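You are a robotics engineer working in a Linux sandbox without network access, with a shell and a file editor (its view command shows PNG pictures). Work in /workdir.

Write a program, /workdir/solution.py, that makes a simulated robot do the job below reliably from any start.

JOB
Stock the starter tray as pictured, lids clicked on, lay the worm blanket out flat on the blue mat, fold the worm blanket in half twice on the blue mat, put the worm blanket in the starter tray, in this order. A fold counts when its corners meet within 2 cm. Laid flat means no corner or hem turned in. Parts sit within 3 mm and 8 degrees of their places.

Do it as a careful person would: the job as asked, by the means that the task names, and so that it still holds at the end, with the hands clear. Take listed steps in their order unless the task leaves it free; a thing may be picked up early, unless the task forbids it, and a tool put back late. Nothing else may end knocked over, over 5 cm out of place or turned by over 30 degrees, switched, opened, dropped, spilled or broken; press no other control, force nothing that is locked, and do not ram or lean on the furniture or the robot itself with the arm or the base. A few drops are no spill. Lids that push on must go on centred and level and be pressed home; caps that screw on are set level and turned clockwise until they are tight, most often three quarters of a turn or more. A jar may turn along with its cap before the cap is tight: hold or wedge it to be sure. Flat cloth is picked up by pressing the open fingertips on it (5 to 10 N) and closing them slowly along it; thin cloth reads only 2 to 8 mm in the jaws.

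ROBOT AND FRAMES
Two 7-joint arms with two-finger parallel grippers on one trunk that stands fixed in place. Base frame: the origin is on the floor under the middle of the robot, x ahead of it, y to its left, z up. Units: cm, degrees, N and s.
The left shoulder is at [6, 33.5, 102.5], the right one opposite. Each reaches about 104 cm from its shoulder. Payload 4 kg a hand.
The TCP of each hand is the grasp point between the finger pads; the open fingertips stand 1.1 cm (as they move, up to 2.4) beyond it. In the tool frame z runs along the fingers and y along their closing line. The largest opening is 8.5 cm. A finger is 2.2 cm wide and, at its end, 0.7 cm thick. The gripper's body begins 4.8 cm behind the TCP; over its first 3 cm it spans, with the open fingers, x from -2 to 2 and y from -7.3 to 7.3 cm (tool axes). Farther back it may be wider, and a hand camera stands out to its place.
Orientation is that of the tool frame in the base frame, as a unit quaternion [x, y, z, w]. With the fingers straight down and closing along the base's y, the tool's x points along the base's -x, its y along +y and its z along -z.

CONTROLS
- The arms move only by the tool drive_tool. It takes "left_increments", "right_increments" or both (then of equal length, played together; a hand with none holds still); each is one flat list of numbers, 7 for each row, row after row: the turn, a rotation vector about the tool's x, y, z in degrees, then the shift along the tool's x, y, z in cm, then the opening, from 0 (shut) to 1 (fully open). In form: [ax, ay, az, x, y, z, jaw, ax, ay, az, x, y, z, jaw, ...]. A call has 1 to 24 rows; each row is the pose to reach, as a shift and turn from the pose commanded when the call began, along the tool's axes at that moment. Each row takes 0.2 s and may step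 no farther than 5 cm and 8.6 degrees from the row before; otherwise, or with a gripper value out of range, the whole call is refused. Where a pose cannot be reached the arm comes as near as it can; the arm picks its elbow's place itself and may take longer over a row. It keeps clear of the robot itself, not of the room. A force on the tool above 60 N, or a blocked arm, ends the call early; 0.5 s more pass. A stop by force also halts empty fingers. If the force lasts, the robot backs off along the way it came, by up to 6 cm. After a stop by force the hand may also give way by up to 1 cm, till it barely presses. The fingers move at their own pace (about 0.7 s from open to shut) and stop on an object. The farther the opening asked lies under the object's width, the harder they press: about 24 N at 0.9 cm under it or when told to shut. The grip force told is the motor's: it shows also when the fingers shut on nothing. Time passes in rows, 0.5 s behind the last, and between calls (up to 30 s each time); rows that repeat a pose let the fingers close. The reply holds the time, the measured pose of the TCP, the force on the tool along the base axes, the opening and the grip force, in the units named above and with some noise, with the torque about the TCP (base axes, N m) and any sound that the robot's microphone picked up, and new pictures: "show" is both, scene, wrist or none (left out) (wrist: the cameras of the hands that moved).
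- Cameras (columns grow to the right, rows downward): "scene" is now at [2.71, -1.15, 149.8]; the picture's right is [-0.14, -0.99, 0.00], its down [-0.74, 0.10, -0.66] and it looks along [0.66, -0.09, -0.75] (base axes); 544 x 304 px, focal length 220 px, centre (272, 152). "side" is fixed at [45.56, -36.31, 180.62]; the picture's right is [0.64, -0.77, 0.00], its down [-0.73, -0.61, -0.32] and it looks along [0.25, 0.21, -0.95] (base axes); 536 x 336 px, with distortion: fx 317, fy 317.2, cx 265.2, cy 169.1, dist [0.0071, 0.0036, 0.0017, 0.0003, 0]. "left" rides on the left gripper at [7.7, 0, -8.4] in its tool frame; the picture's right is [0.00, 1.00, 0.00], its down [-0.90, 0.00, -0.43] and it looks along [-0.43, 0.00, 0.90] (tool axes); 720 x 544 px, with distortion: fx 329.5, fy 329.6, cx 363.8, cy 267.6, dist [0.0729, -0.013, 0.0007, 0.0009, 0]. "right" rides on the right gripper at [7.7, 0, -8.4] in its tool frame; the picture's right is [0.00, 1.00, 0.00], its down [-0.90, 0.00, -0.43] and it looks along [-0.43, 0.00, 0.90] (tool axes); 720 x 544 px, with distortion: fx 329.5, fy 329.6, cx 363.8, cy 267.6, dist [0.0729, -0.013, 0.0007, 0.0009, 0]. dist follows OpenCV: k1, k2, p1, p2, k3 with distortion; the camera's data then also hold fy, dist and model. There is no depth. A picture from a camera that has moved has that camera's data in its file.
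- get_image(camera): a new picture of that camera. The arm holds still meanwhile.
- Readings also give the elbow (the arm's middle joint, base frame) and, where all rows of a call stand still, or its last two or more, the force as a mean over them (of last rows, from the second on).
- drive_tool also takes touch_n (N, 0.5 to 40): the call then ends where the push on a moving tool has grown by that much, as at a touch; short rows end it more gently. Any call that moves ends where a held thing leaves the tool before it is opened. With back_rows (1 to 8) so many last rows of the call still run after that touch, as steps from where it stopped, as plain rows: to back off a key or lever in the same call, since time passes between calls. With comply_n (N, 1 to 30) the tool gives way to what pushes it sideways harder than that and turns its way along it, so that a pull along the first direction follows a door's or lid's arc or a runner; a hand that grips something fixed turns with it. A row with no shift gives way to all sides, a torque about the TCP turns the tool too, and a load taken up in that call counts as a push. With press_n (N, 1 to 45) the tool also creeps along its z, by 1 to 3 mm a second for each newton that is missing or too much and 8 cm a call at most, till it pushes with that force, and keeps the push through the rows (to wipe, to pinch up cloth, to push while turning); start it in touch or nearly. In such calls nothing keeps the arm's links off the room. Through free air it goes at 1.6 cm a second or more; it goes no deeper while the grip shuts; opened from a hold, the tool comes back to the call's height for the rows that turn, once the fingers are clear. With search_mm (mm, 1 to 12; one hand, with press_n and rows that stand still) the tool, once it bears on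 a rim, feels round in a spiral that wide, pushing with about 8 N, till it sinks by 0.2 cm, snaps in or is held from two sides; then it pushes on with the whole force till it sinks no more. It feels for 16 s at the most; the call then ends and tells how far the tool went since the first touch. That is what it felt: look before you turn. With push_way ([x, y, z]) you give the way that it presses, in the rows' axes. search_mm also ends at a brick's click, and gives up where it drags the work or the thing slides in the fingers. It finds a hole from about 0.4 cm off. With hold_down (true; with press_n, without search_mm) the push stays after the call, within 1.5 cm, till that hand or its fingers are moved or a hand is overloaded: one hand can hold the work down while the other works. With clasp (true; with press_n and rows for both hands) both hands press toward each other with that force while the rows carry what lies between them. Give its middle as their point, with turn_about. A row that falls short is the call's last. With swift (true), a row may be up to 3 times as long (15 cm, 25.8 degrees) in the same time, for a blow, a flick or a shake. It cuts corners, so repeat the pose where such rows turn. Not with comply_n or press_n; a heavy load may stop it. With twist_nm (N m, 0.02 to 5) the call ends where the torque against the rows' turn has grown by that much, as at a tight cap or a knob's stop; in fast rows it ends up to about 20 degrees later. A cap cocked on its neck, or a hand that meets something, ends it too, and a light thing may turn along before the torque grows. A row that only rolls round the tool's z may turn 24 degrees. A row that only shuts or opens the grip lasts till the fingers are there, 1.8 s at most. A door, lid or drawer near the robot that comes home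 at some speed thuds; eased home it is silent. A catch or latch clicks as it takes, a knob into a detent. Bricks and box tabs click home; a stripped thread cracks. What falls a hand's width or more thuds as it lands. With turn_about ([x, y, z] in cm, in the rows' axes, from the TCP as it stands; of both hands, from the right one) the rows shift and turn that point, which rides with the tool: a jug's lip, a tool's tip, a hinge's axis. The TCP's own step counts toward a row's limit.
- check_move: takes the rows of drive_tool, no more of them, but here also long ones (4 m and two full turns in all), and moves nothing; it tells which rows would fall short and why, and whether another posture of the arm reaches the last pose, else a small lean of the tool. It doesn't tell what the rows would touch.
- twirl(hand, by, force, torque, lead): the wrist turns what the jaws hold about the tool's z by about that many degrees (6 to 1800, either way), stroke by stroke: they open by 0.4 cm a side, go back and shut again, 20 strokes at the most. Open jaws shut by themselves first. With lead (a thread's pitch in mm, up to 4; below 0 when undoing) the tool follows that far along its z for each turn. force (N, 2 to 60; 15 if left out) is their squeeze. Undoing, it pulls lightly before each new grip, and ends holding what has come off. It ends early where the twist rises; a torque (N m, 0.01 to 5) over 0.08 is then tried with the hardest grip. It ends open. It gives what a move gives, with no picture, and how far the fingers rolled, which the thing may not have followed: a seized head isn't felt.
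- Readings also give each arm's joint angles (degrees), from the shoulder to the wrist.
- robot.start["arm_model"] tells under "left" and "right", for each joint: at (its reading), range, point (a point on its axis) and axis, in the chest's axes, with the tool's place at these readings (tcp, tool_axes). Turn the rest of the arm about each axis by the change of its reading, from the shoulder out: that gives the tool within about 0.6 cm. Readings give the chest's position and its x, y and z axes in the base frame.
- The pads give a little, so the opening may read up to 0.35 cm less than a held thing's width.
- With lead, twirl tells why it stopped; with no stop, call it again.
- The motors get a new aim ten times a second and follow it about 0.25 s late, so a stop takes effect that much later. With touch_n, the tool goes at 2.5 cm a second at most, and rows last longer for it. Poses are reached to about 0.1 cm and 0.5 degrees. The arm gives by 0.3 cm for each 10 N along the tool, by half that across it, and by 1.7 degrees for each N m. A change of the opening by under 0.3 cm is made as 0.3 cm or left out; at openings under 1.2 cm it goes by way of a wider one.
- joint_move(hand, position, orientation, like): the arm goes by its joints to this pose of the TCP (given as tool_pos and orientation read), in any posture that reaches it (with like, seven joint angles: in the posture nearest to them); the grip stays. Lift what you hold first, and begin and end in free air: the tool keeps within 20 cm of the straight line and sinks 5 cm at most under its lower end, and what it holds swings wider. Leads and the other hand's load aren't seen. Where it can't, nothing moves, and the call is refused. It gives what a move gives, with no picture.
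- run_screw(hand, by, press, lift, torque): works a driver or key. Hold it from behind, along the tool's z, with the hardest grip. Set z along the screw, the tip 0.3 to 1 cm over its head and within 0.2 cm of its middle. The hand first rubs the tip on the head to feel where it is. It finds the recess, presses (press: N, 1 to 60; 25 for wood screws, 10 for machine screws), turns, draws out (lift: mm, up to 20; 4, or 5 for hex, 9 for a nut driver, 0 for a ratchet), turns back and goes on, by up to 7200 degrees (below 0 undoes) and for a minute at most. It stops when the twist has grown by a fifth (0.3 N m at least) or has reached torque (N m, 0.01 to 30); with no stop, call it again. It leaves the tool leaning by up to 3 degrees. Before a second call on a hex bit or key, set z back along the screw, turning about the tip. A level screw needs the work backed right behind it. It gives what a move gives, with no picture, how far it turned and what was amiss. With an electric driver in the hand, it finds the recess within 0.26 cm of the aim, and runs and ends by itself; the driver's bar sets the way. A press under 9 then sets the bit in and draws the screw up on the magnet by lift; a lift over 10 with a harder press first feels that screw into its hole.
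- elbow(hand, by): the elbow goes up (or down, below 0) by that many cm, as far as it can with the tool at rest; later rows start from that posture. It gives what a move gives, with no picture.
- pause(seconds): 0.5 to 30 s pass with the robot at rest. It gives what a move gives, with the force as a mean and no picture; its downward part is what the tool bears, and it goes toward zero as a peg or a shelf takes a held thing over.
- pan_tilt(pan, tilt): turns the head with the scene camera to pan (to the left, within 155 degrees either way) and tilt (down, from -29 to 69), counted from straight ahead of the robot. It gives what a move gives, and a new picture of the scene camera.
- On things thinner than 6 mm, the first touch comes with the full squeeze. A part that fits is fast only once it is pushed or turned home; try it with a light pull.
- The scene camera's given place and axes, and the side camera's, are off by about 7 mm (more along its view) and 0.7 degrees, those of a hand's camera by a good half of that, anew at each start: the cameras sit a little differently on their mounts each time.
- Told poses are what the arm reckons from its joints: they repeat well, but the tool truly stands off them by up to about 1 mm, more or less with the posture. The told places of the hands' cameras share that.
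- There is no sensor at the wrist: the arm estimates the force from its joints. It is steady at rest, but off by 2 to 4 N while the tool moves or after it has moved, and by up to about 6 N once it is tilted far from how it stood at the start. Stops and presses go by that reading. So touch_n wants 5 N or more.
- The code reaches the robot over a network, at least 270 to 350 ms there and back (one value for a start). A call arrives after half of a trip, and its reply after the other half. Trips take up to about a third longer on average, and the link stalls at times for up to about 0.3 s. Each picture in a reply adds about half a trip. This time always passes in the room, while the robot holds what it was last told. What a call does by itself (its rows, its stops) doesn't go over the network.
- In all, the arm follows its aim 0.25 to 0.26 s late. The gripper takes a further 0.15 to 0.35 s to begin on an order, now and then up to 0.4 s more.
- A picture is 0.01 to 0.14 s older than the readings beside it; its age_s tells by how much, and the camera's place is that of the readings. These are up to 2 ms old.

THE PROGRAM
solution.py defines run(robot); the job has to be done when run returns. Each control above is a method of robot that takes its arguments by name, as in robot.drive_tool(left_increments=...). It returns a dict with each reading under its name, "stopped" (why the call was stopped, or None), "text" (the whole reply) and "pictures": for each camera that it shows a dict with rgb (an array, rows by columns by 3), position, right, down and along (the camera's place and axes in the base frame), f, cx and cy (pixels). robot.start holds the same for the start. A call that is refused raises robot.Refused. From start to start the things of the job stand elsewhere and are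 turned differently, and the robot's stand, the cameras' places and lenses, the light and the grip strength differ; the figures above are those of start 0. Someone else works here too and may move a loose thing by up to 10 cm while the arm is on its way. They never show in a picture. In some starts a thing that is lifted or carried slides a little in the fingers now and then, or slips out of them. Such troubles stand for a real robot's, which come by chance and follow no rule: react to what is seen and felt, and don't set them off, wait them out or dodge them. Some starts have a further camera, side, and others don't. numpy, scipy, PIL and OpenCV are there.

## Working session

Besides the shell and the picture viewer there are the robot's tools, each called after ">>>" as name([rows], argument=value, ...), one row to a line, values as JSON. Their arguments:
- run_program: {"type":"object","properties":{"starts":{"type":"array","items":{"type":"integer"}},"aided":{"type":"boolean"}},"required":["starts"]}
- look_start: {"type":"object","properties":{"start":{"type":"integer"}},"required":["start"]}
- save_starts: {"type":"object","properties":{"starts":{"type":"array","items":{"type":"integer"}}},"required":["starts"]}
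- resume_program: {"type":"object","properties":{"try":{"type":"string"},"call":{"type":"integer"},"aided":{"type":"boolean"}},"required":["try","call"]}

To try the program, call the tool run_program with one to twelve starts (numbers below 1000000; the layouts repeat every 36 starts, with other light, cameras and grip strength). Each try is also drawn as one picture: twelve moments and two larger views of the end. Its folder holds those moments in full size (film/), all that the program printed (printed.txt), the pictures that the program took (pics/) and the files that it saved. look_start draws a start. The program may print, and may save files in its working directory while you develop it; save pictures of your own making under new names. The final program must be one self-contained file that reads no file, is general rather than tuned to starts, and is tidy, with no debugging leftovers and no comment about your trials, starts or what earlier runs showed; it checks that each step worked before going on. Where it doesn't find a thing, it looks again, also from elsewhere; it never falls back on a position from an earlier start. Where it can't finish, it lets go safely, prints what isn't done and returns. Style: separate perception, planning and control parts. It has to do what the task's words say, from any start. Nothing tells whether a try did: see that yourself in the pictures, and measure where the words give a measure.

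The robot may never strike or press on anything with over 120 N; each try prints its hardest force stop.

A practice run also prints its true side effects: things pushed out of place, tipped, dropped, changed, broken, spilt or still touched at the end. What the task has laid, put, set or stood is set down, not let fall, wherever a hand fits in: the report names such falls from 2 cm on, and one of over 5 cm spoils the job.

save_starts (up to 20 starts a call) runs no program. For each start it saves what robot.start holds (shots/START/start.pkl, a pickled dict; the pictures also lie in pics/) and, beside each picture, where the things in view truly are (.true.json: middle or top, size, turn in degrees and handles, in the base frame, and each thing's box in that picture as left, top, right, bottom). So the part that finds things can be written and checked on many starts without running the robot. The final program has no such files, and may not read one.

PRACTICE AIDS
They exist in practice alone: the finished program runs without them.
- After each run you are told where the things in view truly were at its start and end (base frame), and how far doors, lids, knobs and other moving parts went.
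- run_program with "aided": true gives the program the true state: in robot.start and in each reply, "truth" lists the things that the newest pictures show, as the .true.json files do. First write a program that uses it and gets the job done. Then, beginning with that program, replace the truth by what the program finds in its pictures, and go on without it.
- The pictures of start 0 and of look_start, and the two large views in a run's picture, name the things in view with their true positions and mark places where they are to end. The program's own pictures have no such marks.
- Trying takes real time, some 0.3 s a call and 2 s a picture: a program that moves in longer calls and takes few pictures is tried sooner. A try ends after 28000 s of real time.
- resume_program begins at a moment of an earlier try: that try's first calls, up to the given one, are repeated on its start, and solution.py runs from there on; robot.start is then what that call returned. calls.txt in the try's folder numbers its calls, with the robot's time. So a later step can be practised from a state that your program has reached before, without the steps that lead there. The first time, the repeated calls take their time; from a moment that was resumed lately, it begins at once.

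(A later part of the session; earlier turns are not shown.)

```bash
cd /workdir; cat /tmp/ed.py; cat dev/trace.py dev/build.sh exp/all.py exp/v30.py exp/h0.py
```

```text
def sub(f,a,b,n=1):
    f='/workdir/'+f; s=open(f).read(); assert s.count(a)>=1,(f,a); open(f,'w').write(s.replace(a,b,n))
def between(f,a,b,new):
    f='/workdir/'+f; s=open(f).read(); i=s.index(a); j=s.index(b,i) if b else len(s); open(f,'w').write(s[:i]+new+s[j:])
C='src/30_cloth.py';P='src/45_plan_cloth.py';B='src/70_blanket.py';K='src/50_control.py';S='src/60_stock.py'

# ---------------- DEV TRACE
import builtins,sys,pickle,time as _time
np.set_printoptions(precision=2,suppress=True,linewidth=220)
_L=open('log.txt','w')
def log(*a): builtins.print(*a,file=_L,flush=True)
print=log
def _who():
    f=sys._getframe(2); o=[]
    while f and len(o)<3:
        n=f.f_code.co_name
        if n not in('_drive','move','go','look','<lambda>','attempt','rise','view_from','press_down','grip','call','shift','slide','wrapped','step','remaining_steps','<dictcomp>','<listcomp>'): o.append(f'{n}:{f.f_lineno}' if not o else n)
        if n=='run': break
        f=f.f_back
    return '<'.join(o)
LIMIT=4300; DETAIL=False
_run=run
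def truth(rep,name='worm blanket'):
    for t in rep.get('truth',[]):
        if t['name']==name: return t
class Trace:
    def __init__(s,r): s.r=r; s.start=r.start; s.Refused=r.Refused; s.n=0; s.t0=_time.time(); s.last=r.start; s.arms=None; s.truth=r.start
    def __getattr__(s,name):
        def call(**kw):
            if _time.time()-s.t0>LIMIT: raise SystemError('out of time')
            s.n+=1; rep=getattr(s.r,name)(**kw); who=_who()
            if name=='check_move':
                log(f'{s.n} CHECK {who}',rep['text'][:200].replace('\n',' / ')); return rep
            if rep.get('truth'): s.truth=rep
            b=truth(rep); bs=''
            if b and (b['own_corners'],b['lies_open'])!=s.__dict__.get('b'): s.b=(b['own_corners'],b['lies_open']); bs=f" | B {b['own_corners']} open {b['lies_open']} top {b['top_z']}"
            if name=='get_image':
                log(f'{s.n} PIC {who} {kw["camera"]}'+bs)
                pickle.dump(dict(who=who,cam=kw['camera'],truth=rep.get('truth'),mount=s.arms and s.arms.mount),open('meta%03d.pkl'%s.n,'wb'))
                return rep
            s.last=rep; hs=[h for h in HANDS if h+'_increments' in kw or kw.get('hand')==h]
            o=' '.join(f"{h[0]}{np.array(rep[h+'_tool_pos'])} F{np.round(rep[h+'_wrist_force']).astype(int)}{('T%s r%.2f'%(np.array(rep.get(h+'_torque',0)),np.degrees(Rotation.from_quat(rep[h+'_orientation']).as_matrix()[2,1]))) if DETAIL else ''} w{rep[h+'_gripper_width']} g{rep[h+'_grip_force']:.0f}" for h in hs)
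            opt={k:v for k,v in kw.items() if k in('touch_n','press_n','search_mm','swift')}
            extra=[l for l in rep['text'].split('\n') if not l.startswith(('t:','left_','right_','chest','head','stopped','left joints','right joints'))]
            log(f"{s.n} t{rep['t']:.0f}/{_time.time()-s.t0:.0f} {who} {opt or ''} {o}",('STOP '+rep['stopped'][:110].split(';')[0]) if rep['stopped'] else '',('TEXT '+' / '.join(extra)[:260]) if extra else '',bs)
            if name=='drive_tool' and not rep['stopped'] and 'press_n' not in kw:
                for h in hs:
                    R=Rotation.from_quat(s.prev[h+'_orientation']).as_matrix() if 'prev' in s.__dict__ else None
                    if R is not None:
                        e=dist(np.array(s.prev[h+'_tool_pos'])+R@kw[h+'_increments'][-4:-1],rep[h+'_tool_pos'])
                        if e>0.7: log('   SHORT',h,round(e,1),rep[h+'_joint angles'])
            s.prev=rep
            return rep
        return call
def which(robot):
    K=[(52.85,12.69),(44.82,10.34),(51.49,17.3),(43.72,14.29),(43.27,15.67),(53.64,8.77),(44.62,11.04),(50.53,20.01),(53.75,8.04),(45.02,9.46),(43.84,13.92),(52.65,13.62)]
    return int(np.argmin(np.linalg.norm(np.array(K)-robot.start['left_tool_pos'][:2],axis=1)))
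def note(arms,tag):
    b=truth(arms.robot.truth)
    if not b: return log('TRUE',tag,'none')
    c=np.array(b['own_corners']); e=[dist(c[i],c[j]) for i,j in((0,1),(1,2),(2,3),(3,0),(0,2),(1,3))]
    log('TRUE',tag,b['own_corners'],'open',b['lies_open'],'top',b['top_z'],'dist',np.round(e,1).tolist())
    return c
def begin(robot):
    t=Trace(robot); a=Arms(t); t.arms=a; return a

def watch(cls,name,before=None,after=None):
    f=getattr(cls,name)
    def wrapped(s,*a,**k):
        if before: before(s,*a,**k)
        r=f(s,*a,**k)
        if after: after(s,r,*a,**k)
        return r
    setattr(cls,name,wrapped)
def _desc(o):
    if o is None: return 'none'
    sh=Sheet(o); r=lambda x:np.round(x,1).tolist(); b=truth(_R[0].truth) if _R else None; t=''
    if b and o.cover>0.7:
        c=np.array(b['own_corners']); c=c[dist(c[:,None,:2],sh.frame).argmin(0)]; t=f" true {r(dist(c[:,:2],sh.frame))} tin {r(o.depth(c[:,:2]))} z {r(c[:,2]-74.3)}"
    return f"cover {o.cover:.3f} len {r(sh.lengths())} skew {np.ptp(dist(sh.frame[:2],sh.frame[2:])):.1f} gap {r([np.linalg.norm(sh.notch(l)[1]) for l in (sh.lines,sh.whole_lines())])} mis {r([sh.misfit(z) for z in (FLAT,HALVED,QUARTERED)])} at {r(o.centre)} {sh.angle:.0f}"+t
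_R=[]
def _p(p): return f"{p.hand[0]} {p.kind} {np.round(p.place,1)} in {heading(p.inward):.0f} d{p.depth} yaw {wrap(p.yaw):.0f} op{p.opening} f{p.force}"
def _t(s): return f"t{s.arms.state['t']:.0f}"
def _toes(s): return ' '.join(f"{h[0]}{np.round(s.arms.toe(h),1)} w{s.arms.width(h)}" for h in HANDS)
watch(Arms,'__init__',after=lambda s,r,robot:(setattr(robot,'arms',s),_R.append(robot)))
watch(Stocker,'stock',after=lambda s,r:log('@ STOCKED',_t(s),s.filled))
watch(ClothHands,'find_mat',after=lambda s,r:log('@ MAT',s.mat,s.arms.mount,s.stocker.rings,s.stocker.table))
for _n in('survey','survey_bay'): watch(ClothHands,_n,after=lambda s,r,n=_n:(note(s.arms,n),log('@ SEEN',_t(s),_desc(r))))
watch(ClothHands,'aim',before=lambda s,P:log('@ aim',' | '.join(map(_p,P.values()))))
watch(ClothHands,'close_on',before=lambda s,P:log('@ close',' | '.join(str(np.round(p.place,1)) for p in P.values())),after=lambda s,r,P:(log('@ held',_toes(s)),note(s.arms,'pinched')))
watch(ClothHands,'tauten',after=lambda s,r,*a:log('@ taut %.1f'%s.held_bar().span,_toes(s),[np.round(s.arms.state[h+'_wrist_force']) for h in HANDS]))
watch(ClothHands,'lay',after=lambda s,r,*a:(note(s.arms,'laid'),log('@ laid',_toes(s))))
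watch(Folder,'show_tail',after=lambda s,r,h:(log('@ TAIL',h,np.round(r[0].place,1),'flaw %.1f length %.1f'%(r[0].flaw,r[1]),_toes(s)),note(s.arms,'tail')))
for _n in('open_up','spread','fold_across','fold_again','pack','back_off'): watch(Folder,_n,before=lambda s,*a,n=_n:log('@',n.upper(),_t(s),'call',s.arms.robot.n,*((a[1],) if n=='spread' else ())))
_kind=['']
def _named(n):
    f=globals()[n]
    def g(*a):
        r=f(*a); _kind[0]=n[5:]
        if n=='plan_unrolling': _kind[0]+='_over' if a[3] else '_under'
        if n=='plan_dressing': log('@ gap %.2f'%r[0],np.round(r[1].shift,1))
        return r
    globals()[n]=g
for _n in('plan_wipe','plan_unrolling','plan_dressing'): _named(_n)
watch(ClothHands,'stroke',before=lambda s,S:log('@ STROKE',_t(s),'call',s.arms.robot.n,_kind[0],' '.join(f'{h[0]}{np.round(k.place,1)}by{np.round(k.shift,1)}' for h,k in S.items())))
watch(Outline,'setback',after=lambda s,r,*a:log('@ setback %.1f'%r))
watch(Outline,'upper_hems',after=lambda s,r,*a:log('@ upper',[(np.round(a.place).tolist(),np.round(b.place).tolist(),round(300/d)) for a,b,d in r]))
watch(BlanketFinder,'edge',after=lambda s,r,v,p,i:log('@ edge',np.round(p,2),'->',r))
watch(ClothHands,'unpinch',before=lambda s,h:log('@ unpinch',_toes(s)))
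watch(Folder,'__init__',after=lambda s,r,a,st:setattr(a.robot,'folder',s))
watch(BlanketFinder,'breadth',after=lambda s,r,*a:log('@ breadth %.1f'%r))

def run(robot):
    import traceback
    try: main(robot)
    except Exception: log(traceback.format_exc()); builtins.print('CRASH',traceback.format_exc().strip().split('\n')[-1])
#!/bin/bash
# dev build: all source parts, the trace, and an experiment
cd /workdir; cat src/*.py dev/trace.py "$@" > solution.py; python -c "import ast;ast.parse(open('solution.py').read())"
def main(robot):
    stock=Stocker.stock
    def tolerant(s):
        try: stock(s)
        except Trouble as e: log('@ STOCK GAVE UP',e,s.filled)
    Stocker.stock=tolerant
    t=Trace(robot); _run(t); note(t.arms,'END')
import random
def main(robot):
    rng=random.Random(int(100*robot.start["left_tool_pos"][0])+30); G=globals()
    stock=Stocker.stock
    def tolerant(s):
        try: stock(s)
        except Trouble as e: log('@ STOCK GAVE UP',e,s.filled)
    Stocker.stock=tolerant
    def vary(cls,name,**choices):
        def before(s,*a):
            for k,v in choices.items(): G[k]=rng.choice(v)
            log('@ VAR',{k:G[k] for k in choices})
        watch(cls,name,before=before)
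    vary(Folder,'spread',TRAIL=[1.0,0.0],WIPE_DEPTH=[1.35,2.2])
    vary(Folder,'smooth',UNROLL_DEPTH=[1.4,-0.4])
    vary(Folder,'pack',PACK_INSET=[0.7,1.1])
    t=Trace(robot); _run(t); note(t.arms,'END')
    while t.folder.done==4 and 'mock' not in __import__('os').getcwd():
        t.folder.done=t.folder.openings=t.folder.body=0; t.folder.work(); log('done'); note(t.arms,'END')
array=np.array; DETAIL=True
def restore(robot):
    a=begin(robot); st=Stocker(a); f=Folder(a,st)
    f.mat=Mat(array([71.45,9.49]),array([17.94,21.43]),0.008,74.125)
    a.mount={'left':array([-0.04,-0.03,-0.54,0.31,0.68,0.03]),'right':array([-0.09,-0.03,-0.5,-0.04,0.23,-0.2])}
    st.rings={'green':array([85.6,-42.76,74.28]),'blue':array([80.49,-42.77,74.28]),'red':array([75.38,-42.76,74.28]),'yellow':array([70.27,-42.77,74.28])}; st.table=73.925
    a.rest('right'); a.look('right'); return a,st,f
def TC(a): return np.array(truth(a.robot.truth)['own_corners'])
def pics(a,hands=HANDS): [a.look(h,True) for h in hands]
def pinch2(f,sh,hand,depth,force,opening=3.8,pitch=24,off=0,roll=0,shift=-0.15):
    across=unit(sh.left-sh.right)*SIDE[hand]; p=getattr(sh,hand)-0.25*square(unit(sh.left-sh.right))+[off,0]
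    return Pinch(hand,'edge',p,-across,depth,heading(-across),pitch,opening,force=force,roll=roll,shift=shift)
def trial(f,P):
    a=f.arms; f.aim(P); c0=TC(a); f.touch_down(P); f.close_on(P); a.rise(P,1.3,hold=1); pics(a,P)
    log('@ TRIAL',[(_p(p),p.roll,p.shift,a.width(h)) for h,p in P.items()],'moved',np.round((TC(a)-c0)[:,:2],1).tolist())
def finish(f):
    L=plan_second_laying(f.mat,f.held_bar()); f.lay(L); f.let_go(HANDS,-1.2*L.back); f.survey()
    c=TC(f.arms)[:,:2]; log('@ RESULT %.1f'%dist(c[:,None],c).max(),np.round(c-c.mean(0),1).tolist())
```

```bash
cd /workdir; cat tools/seq.py | head -50; python tools/seq.py 031 48 49 50 51 52 53 54 55 56 57 58 59 2>&1 | cut -c1-1500
```

```text
import sys,re
run=sys.argv[1]
for s in sys.argv[2].split(','):
    out=[]
    for l in open(f'/workdir/runs/{run}_start{s}/log.txt'):
        if l.startswith('TRUE survey'):
            m=re.search(r'open ([\d.]+)',l); out.append(m.group(1)[1:] if m.group(1)[0]=='0' else '1.0')
        elif l.startswith('@ TAIL'):
            m=re.search(r'length ([\d.]+)',l); out.append('t%d'%float(m.group(1)))
        elif l.startswith('@ taut'):
            out.append('T'+l.split()[2][:2])
        elif re.match(r'@ (OPEN_UP|SPREAD|STROKE|FOLD_ACROSS|FOLD_AGAIN|PACK|STOCKED)',l):
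            w=l.split(); out.append('|'+(w[1][:6] if w[1]!='STROKE' else w[5][:4]+w[5][9:11])+('(%s,c%s)'%(w[2],w[4]) if w[1]!='STOCKED' else w[2]))
        elif l.startswith('trouble') and out:
            out.append('!'+l[9:].strip().replace('the blanket','B').replace(' ','_')[:24])
    print(s,' '.join(out)); print()
48 .25 |OPEN_U(t51,c23) t38 T40 .54 |SPREAD(t134,c49) T30 .79 |wipe(t185,c67) .89 |wipe(t201,c74) .91 |unro_u(t217,c81) .7 |wipe(t233,c88) .86 |wipe(t250,c95) .95 |wipe(t269,c102) !stopped_in_row_10_(left_ .94 |unro_u(t292,c113) .85 |wipe(t306,c119) .91 |wipe(t324,c126) .97 |wipe(t342,c133) .97 |unro_u(t359,c140) .88 |wipe(t372,c146) .94 |wipe(t389,c153) .98 |SPREAD(t407,c161) T35 .94 |wipe(t454,c178) .97 |wipe(t469,c185) .99 |FOLD_A(t485,c192) !stopped_in_row_3_(right_ |FOLD_A(t523,c205) .51 |PACK(t584,c232) .27 !B_does_not_lie_as_it_sho .27 |OPEN_U(t606,c245) t38 T40 .5 |SPREAD(t687,c270) T32 .8 |wipe(t742,c288) .9 |wipe(t758,c295) .93 |wipe(t776,c302) .97 |wipe(t792,c309) .99 |unro_u(t809,c316) .96 |wipe(t823,c322) .99 |unro_u(t838,c329) .95 |wipe(t851,c335) .99 |FOLD_A(t869,c342) |FOLD_A(t904,c354) .5 |PACK(t959,c377) .34 !B_does_not_lie_as_it_sho .34 |OPEN_U(t980,c390) !stopped_in_row_17_(right .18 |OPEN_U(t1023,c406) !the_fingers_did_not_catc .19 |OPEN_U(t1058,c422) !the_fingers_did_not_catc .19 |OPEN_U(t1096,c438) !the_fingers_did_not_catc .19 |OPEN_U(t1129,c454) t27
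```

```bash
cd /workdir; python tools/seq.py 031 49,50,51,52,53,54,55,56,57,58,59 2>&1 | sed -E 's/,c[0-9]+//g' | cut -c1-1300; grep -h "trouble: stopped" runs/031_start*/log.txt runs/030_start*/log.txt | cut -c1-200 | sort | uniq -c | sort -rn | head -30
```

```text
49 .25 |OPEN_U(t53) t36 t37 T37 t41 t41 !B's_lowest_point_could_n .18 |OPEN_U(t254) t28 t48 T40 .52 |SPREAD(t387) !stopped_in_row_4_(right_ T35 .95 |wipe(t440) .99 |FOLD_A(t455) |FOLD_A(t487) .51 |PACK(t555) .25 .26 .26 .26 |OPEN_U(t632) t39 T36 t38 T40 .55 |SPREAD(t760) T32 .69 |SPREAD(t824) T30 .67 |SPREAD(t880) !stopped_in_row_3_(right_ T30 .69 |OPEN_U(t930) !stopped_in_row_1_(left_h t30 !stopped_in_row_12_(right

50 .24 |OPEN_U(t56) t29 t44 T40 .55 |SPREAD(t188) T32 .85 |SPREAD(t240) !stopped_in_row_4_(right_ .87 |wipe(t276) .97 |wipe(t294) .99 |unro_o(t311) .98 |wipe(t326) .99 |unro_u(t343) .94 |wipe(t357) .99 |unro_o(t376) .99 |FOLD_A(t389) |FOLD_A(t428) .52 !the_lower_layer_was_not_ |FOLD_A(t470) .5 |dres(t472) .5 |dres(t491) .5 |dres(t502) .5 !B_does_not_lie_as_it_sho .5 |OPEN_U(t525) t40 T38 t43 T40 .55 |SPREAD(t662) T35 .86 |SPREAD(t710) T35 .83 |wipe(t756) .94 |wipe(t772) .98 |unro_o(t790) .97 |wipe(t804) .99 |unro_u(t822) .93 |wipe(t835) .99 |unro_o(t854) .98 |wipe(t868) 1.0 |unro_u(t883) .95 |wipe(t897) .99 |unro_o(t917) .98 |wipe(t931) 1.0 |unro_u(t948) .94 |SPREAD(t961) !stopped_in_row_4_(left_h .9 |SPREAD(t999) T34 .84 |wipe(t1050) .91 |wipe(t1066) .89 |unro_u(t1084) .67 |OPEN_U(t1102) t39 T37 t46 T40 .57 |SPREAD(t1236) !B_is_not_where_it_was_se .57 |SPREAD(t1254) !B_is_not_where_it_was_se .57 |OPEN_U(t1273)

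51 .22 |OPEN_U(t53) t29 t47 T40 .47 |SPREAD(t188) T34 .51 |OPEN_U(t234) t39 T40 .49 |SPREAD(t317) T35 .32 |OPEN_U(t362) !the_fingers_did_not_catc .31 |OPEN_U(t402) t29 t46 t47 T40 .56 |OPEN_U(t566) t46 T40 .55 |OPEN_U(t648) t45 T40 .55 |OPEN_U(t733) t31 t46 T40 .54 |SPREAD(t863) T32 .92 |wipe(t922) 1.0 |wipe(t939) 1.0 |FOLD_A(t956)

52 .24 |OPEN_U(t54) t35 t47 T40 .57 |SPREAD(t176) T33 .82 |wipe(t223) .9 |wipe(t240) .93 |wipe(t256) .97 |wipe(t272) .98 |unro_u(t290) .88 |wipe(t309) .99 |unro_u(t327) .93 |wipe(t345) .98 |wipe(t361) 1.0 |unro_u(t379) .98 |wipe(t398) 1.0 |unro_u(t414) .96 |wipe(t433) 1.0 |SPREAD(t452) !stopped_in_row_6_(left_h !the_fingers_did_not_catc .96 |SPREAD(t495) T35 .9 |wipe(t540) .98 |unro_u(t556) .94 |wipe(t569) .98 |unro_u(t585) .94 |wipe(t598) .98 |unro_u(t617) .89 |wipe(t631) .99 |unro_u(t650) .93 |wipe(t664) .99 |unro_u(t683) .93 |wipe(t696) .99 |unro_u(t714) .94 |wipe(t727) .99 |SPREAD(t745) T33 .94 |wipe(t798) .98 |unro_u(t814) .91 |wipe(t828) .97 |unro_u(t845) .93 |wipe(t858) .98 |unro_u(t876) .87 |wipe(t890) .97 |unro_u(t908) .92 |wipe(t922) .96 |unro_u(t940) .88 |wipe(t955) .97 |unro_u(t974) .86 |wipe(t988) .96 |SPREAD(t1005) !stopped_in_row_4_(left_h T34 .95 |wipe(t1083) 1.0 |unro_u(t1099) .93 |wipe(t1112) .99 |unro_u(t1130) .93 |wipe(t1144) .98 |unro_u(t1163) .92 |wipe(t1176) .99 |unro_u(t1192) .93 |wipe(t1206) .99 |unro_u(t1224) .93 |wipe(t1238) 1.0 |unro_u(t1254) .96 |wipe(t1267) .99 |SPREAD(t1283) T35 .92 |wipe(t1339) .97 |unro_u(t1354) .9 |wipe(t1368)

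53 .23 |OPEN_U(t54) t30 t44 T40 .53 |SPREAD(t176) !stopped_in_row_2_(left_h T35 .92 |wipe(t232) .97 |wipe(t250) .98 |unro_o(t266) .99 |wipe(t279) .99 |unro_u(t297) .97 |wipe(t310) .99 |unro_o(t325) 1.0 |wipe(t338) 1.0 |FOLD_A(t355) |FOLD_A(t393) .52 |PACK(t452) .34 !B_does_not_lie_as_it_sho .34 |OPEN_U(t475) t33 t37 T34 t37 T33 t37 T35 !two_opposite_corners_wer .23 |OPEN_U(t724) t34 t46 T40 .55 |SPREAD(t850) !stopped_in_row_3_(right_ T35 .93 |wipe(t909) 1.0 |unro_u(t924) .97 |wipe(t942) .97 |unro_u(t957) .96 |wipe(t974) .98 |unro_u(t989) .95 |wipe(t1006) .97 |unro_u(t1022) .94 |wipe(t1039)

54 .22 |OPEN_U(t54) t39 T37 t36 t46 T40 .55 |SPREAD(t225) T35 .43 |OPEN_U(t270) t40 T40 .53 |SPREAD(t355) T32 .83 |wipe(t405) .92 |wipe(t421) .93 |unro_o(t438) .91 |wipe(t452) .98 |wipe(t470) .93 |unro_u(t487) .8 |wipe(t503) .92 |wipe(t522) .97 |wipe(t539) .97 |unro_o(t559) .88 |wipe(t575) .96 |wipe(t593) .97 |unro_u(t609) .89 |SPREAD(t625) T35 .86 |wipe(t678) .91 |wipe(t696) .9 |unro_u(t713) .75 |wipe(t730) .88 |wipe(t747) .96 |unro_u(t766) .83 |wipe(t781) .91 |wipe(t799) .96 |unro_o(t816) .91 |wipe(t830) .98 |unro_u(t848) .91 |wipe(t862) .98 |FOLD_A(t879) |FOLD_A(t916) .5 |dres(t921) .5 |dres(t935) .5 |PACK(t1014) .26 !B_does_not_lie_as_it_sho .26 |OPEN_U(t1036) t36 t40

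55 .23 |OPEN_U(t54) t40 T38 t40 T40 .52 |SPREAD(t189) !stopped_in_row_2_(right_ T31 .79 |wipe(t242) .85 |wipe(t260) .9 |wipe(t276) .91 |unro_o(t292) .81 |wipe(t307) .91 |wipe(t327) .91 |unro_u(t344) .73 |wipe(t360) .86 |wipe(t380) .93 |wipe(t399) .95 |unro_u(t416) .86 |wipe(t431) .9 |wipe(t448) .95 |OPEN_U(t467) t43 T40 .56 |SPREAD(t550) !the_fingers_did_not_catc .56 |SPREAD(t592) T35 .87 |wipe(t644) .88 |wipe(t660) .88 |unro_u(t677) .72 |wipe(t694) .82 |wipe(t712) .86 |wipe(t731) .92 |wipe(t747) .9 |unro_u(t766) .79 |wipe(t782) .88 |wipe(t802) .94 |wipe(t820) .98 |unro_u(t838) .94 |wipe(t851) .99 |FOLD_A(t866) !stopped_in_row_2_(left_h |FOLD_A(t905) .5 !the_lower_layer_was_not_ |FOLD_A(t947) .5 !the_lower_layer_was_not_ |FOLD_A(t992) .48 |dres(t994) .48 |dres(t1013) .48 |dres(t1026) .48 !B_does_not_lie_as_it_sho .48 |OPEN_U(t1048) t41 T38 t39 T36 t38 T35 t43

56 .22 |OPEN_U(t51) t35 t43 T40 .56 |SPREAD(t176) T33 .79 |wipe(t246) .88 |wipe(t265) .9 |unro_u(t284) .76 |wipe(t301) .88 |wipe(t320) .98 |unro_u(t338) .96 |wipe(t351) .99 |FOLD_A(t367) |FOLD_A(t406) .51 !the_lower_layer_was_not_ |FOLD_A(t456) .49 |PACK(t518) .26 .26 .26 .26 |OPEN_U(t597) t37 T40 .54 |OPEN_U(t678) !stopped_in_row_3_(left_h t45 T40 .56 |SPREAD(t756) !stopped_in_row_7_(left_h T34 .9 |wipe(t826) .98 |wipe(t842) .98 |unro_u(t858) .96 |wipe(t878) .98 |wipe(t894) .98 |unro_u(t912) .96 |wipe(t932) .98 |wipe(t951) .99 |unro_u(t967) .94 |wipe(t986) .99 |unro_u(t1005) .94 |wipe(t1024) .99 |unro_u(t1044) .95 |SPREAD(t1064) !stopped_in_row_3_(left_h T35 .91 |wipe(t1113) .98 |wipe(t1128) .99 |FOLD_A(t1145) |FOLD_A(t1183) .52 |dres(t1187) .53 !B_does_not_lie_as_it_sho .53 |OPEN_U(t1212)

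57 .23 |OPEN_U(t51) t38 T35 t40 T36 t38 T36 t40 T36 !two_opposite_corners_wer .24 |OPEN_U(t289) t31 t44 T40 .56 |SPREAD(t417) !stopped_in_row_3_(left_h T31 .8 |SPREAD(t479) !the_fingers_did_not_catc .74 |wipe(t529) .87 |wipe(t546) .93 |wipe(t564) .98 |FOLD_A(t580) |FOLD_A(t620) .5 !the_lower_layer_was_not_ |FOLD_A(t667) .5 |dres(t669) .5 |dres(t681) .51 |dres(t699) .51 |PACK(t774) .26 !B_does_not_lie_as_it_sho .26 |OPEN_U(t796) t45 T40 .56 |SPREAD(t871) T35 .93 |wipe(t928) .99 |unro_u(t945) .96 |wipe(t960) 1.0 |FOLD_A(t978) |FOLD_A(t1016) .52 !the_lower_layer_was_not_ |FOLD_A(t1060) .5 |dres(t1062) .51 |dres(t1080) .51 |dres(t1092) .51

58 .22 |OPEN_U(t53) t43 t43 T40 .54 |SPREAD(t167) !stopped_in_row_3_(left_h T31 .82 |wipe(t224) .94 |wipe(t240) .96 |unro_u(t258) .78 |wipe(t276) .9 |wipe(t293) .98 |wipe(t312) .99 |wipe(t328) 1.0 |FOLD_A(t345) |FOLD_A(t384) .5 |PACK(t450) .26 .26 !B_does_not_lie_as_it_sho .26 .26 |OPEN_U(t520) t40 !stopped_in_row_12_(left_ .41 |OPEN_U(t594) t34 t38 T36 t39 T35 t35 T35 !two_opposite_corners_wer .21 |OPEN_U(t836) !stopped_in_row_8_(right_ .24 |OPEN_U(t873) t26 t41

59 .22 |OPEN_U(t54) t34 t46 T40 .56 |SPREAD(t176) T34 .92 |wipe(t227) .98 |FOLD_A(t243) |FOLD_A(t276) .51 |PACK(t344) .25 !B_does_not_lie_as_it_sho .25 |OPEN_U(t366) t40 T40 .54 |SPREAD(t449) !stopped_in_row_3_(left_h T35 .8 |SPREAD(t506) T35 .94 |wipe(t560) .98 |FOLD_A(t576) |FOLD_A(t607) .5 !the_lower_layer_was_not_ |FOLD_A(t648) .49 |dres(t651) .49 |dres(t668) .49 |dres(t681) .49 |dres(t694) .49 |dres(t706) !the_corners_of_the_first .49 |OPEN_U(t728) t37 !stopped_in_row_2_(right_ T39 t45 T40 .51 |SPREAD(t871) !stopped_in_row_5_(right_ T34 .83 |wipe(t925) .97 |unro_u(t942) .94 |wipe(t955) .99 |unro_u(t972) .93 |wipe(t987) .98 |wipe(t1004) 1.0 |unro_u(t1020) .94 |wipe(t1033) .99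 |unro_u(t1049) .93 |wipe(t1063) .98 |wipe(t1080) .99 |unro_u(t1096) .96 |wipe(t1110) .99 |SPREAD(t1126) !stopped_in_row_3_(right_ .93 |SPREAD(t1167) T33 .87 |wipe(t1214)

      7 trouble: stopped in row 3 (left hand): the held thing left the tool
      4 trouble: stopped in row 3 (right hand): the held thing left the tool
      3 trouble: stopped in row 4 (right hand): the held thing left the tool
      3 trouble: stopped in row 4 (left hand): the held thing left the tool
      3 trouble: stopped in row 2 (right hand): the held thing left the tool
      3 trouble: stopped in row 2 (left hand): the held thing left the tool
      2 trouble: stopped in row 1 (left hand): the held thing left the tool
      1 trouble: stopped in row 8 (right hand): the held thing left the tool
      1 trouble: stopped in row 7 (right hand): the held thing left the tool
      1 trouble: stopped in row 7 (left hand): the held thing left the tool
      1 trouble: stopped in row 6 (right hand): the held thing left the tool
      1 trouble: stopped in row 6 (left hand): the held thing left the tool
      1 trouble: stopped in row 5 (right hand): the held thing left the tool
      1 trouble: stopped in row 5 (left hand): the held thing left the tool
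      1 trouble: stopped in row 17 (right hand): the held thing left the tool
      1 trouble: stopped in row 12 (right hand): the held thing left the tool
      1 trouble: stopped in row 12 (left hand): the held thing left the tool
      1 trouble: stopped in row 11 (left hand): the held thing left the tool
      1 trouble: stopped in row 10 (left hand): the force on the tool passed its limit at 60 N (the readings are from after the stop)
```

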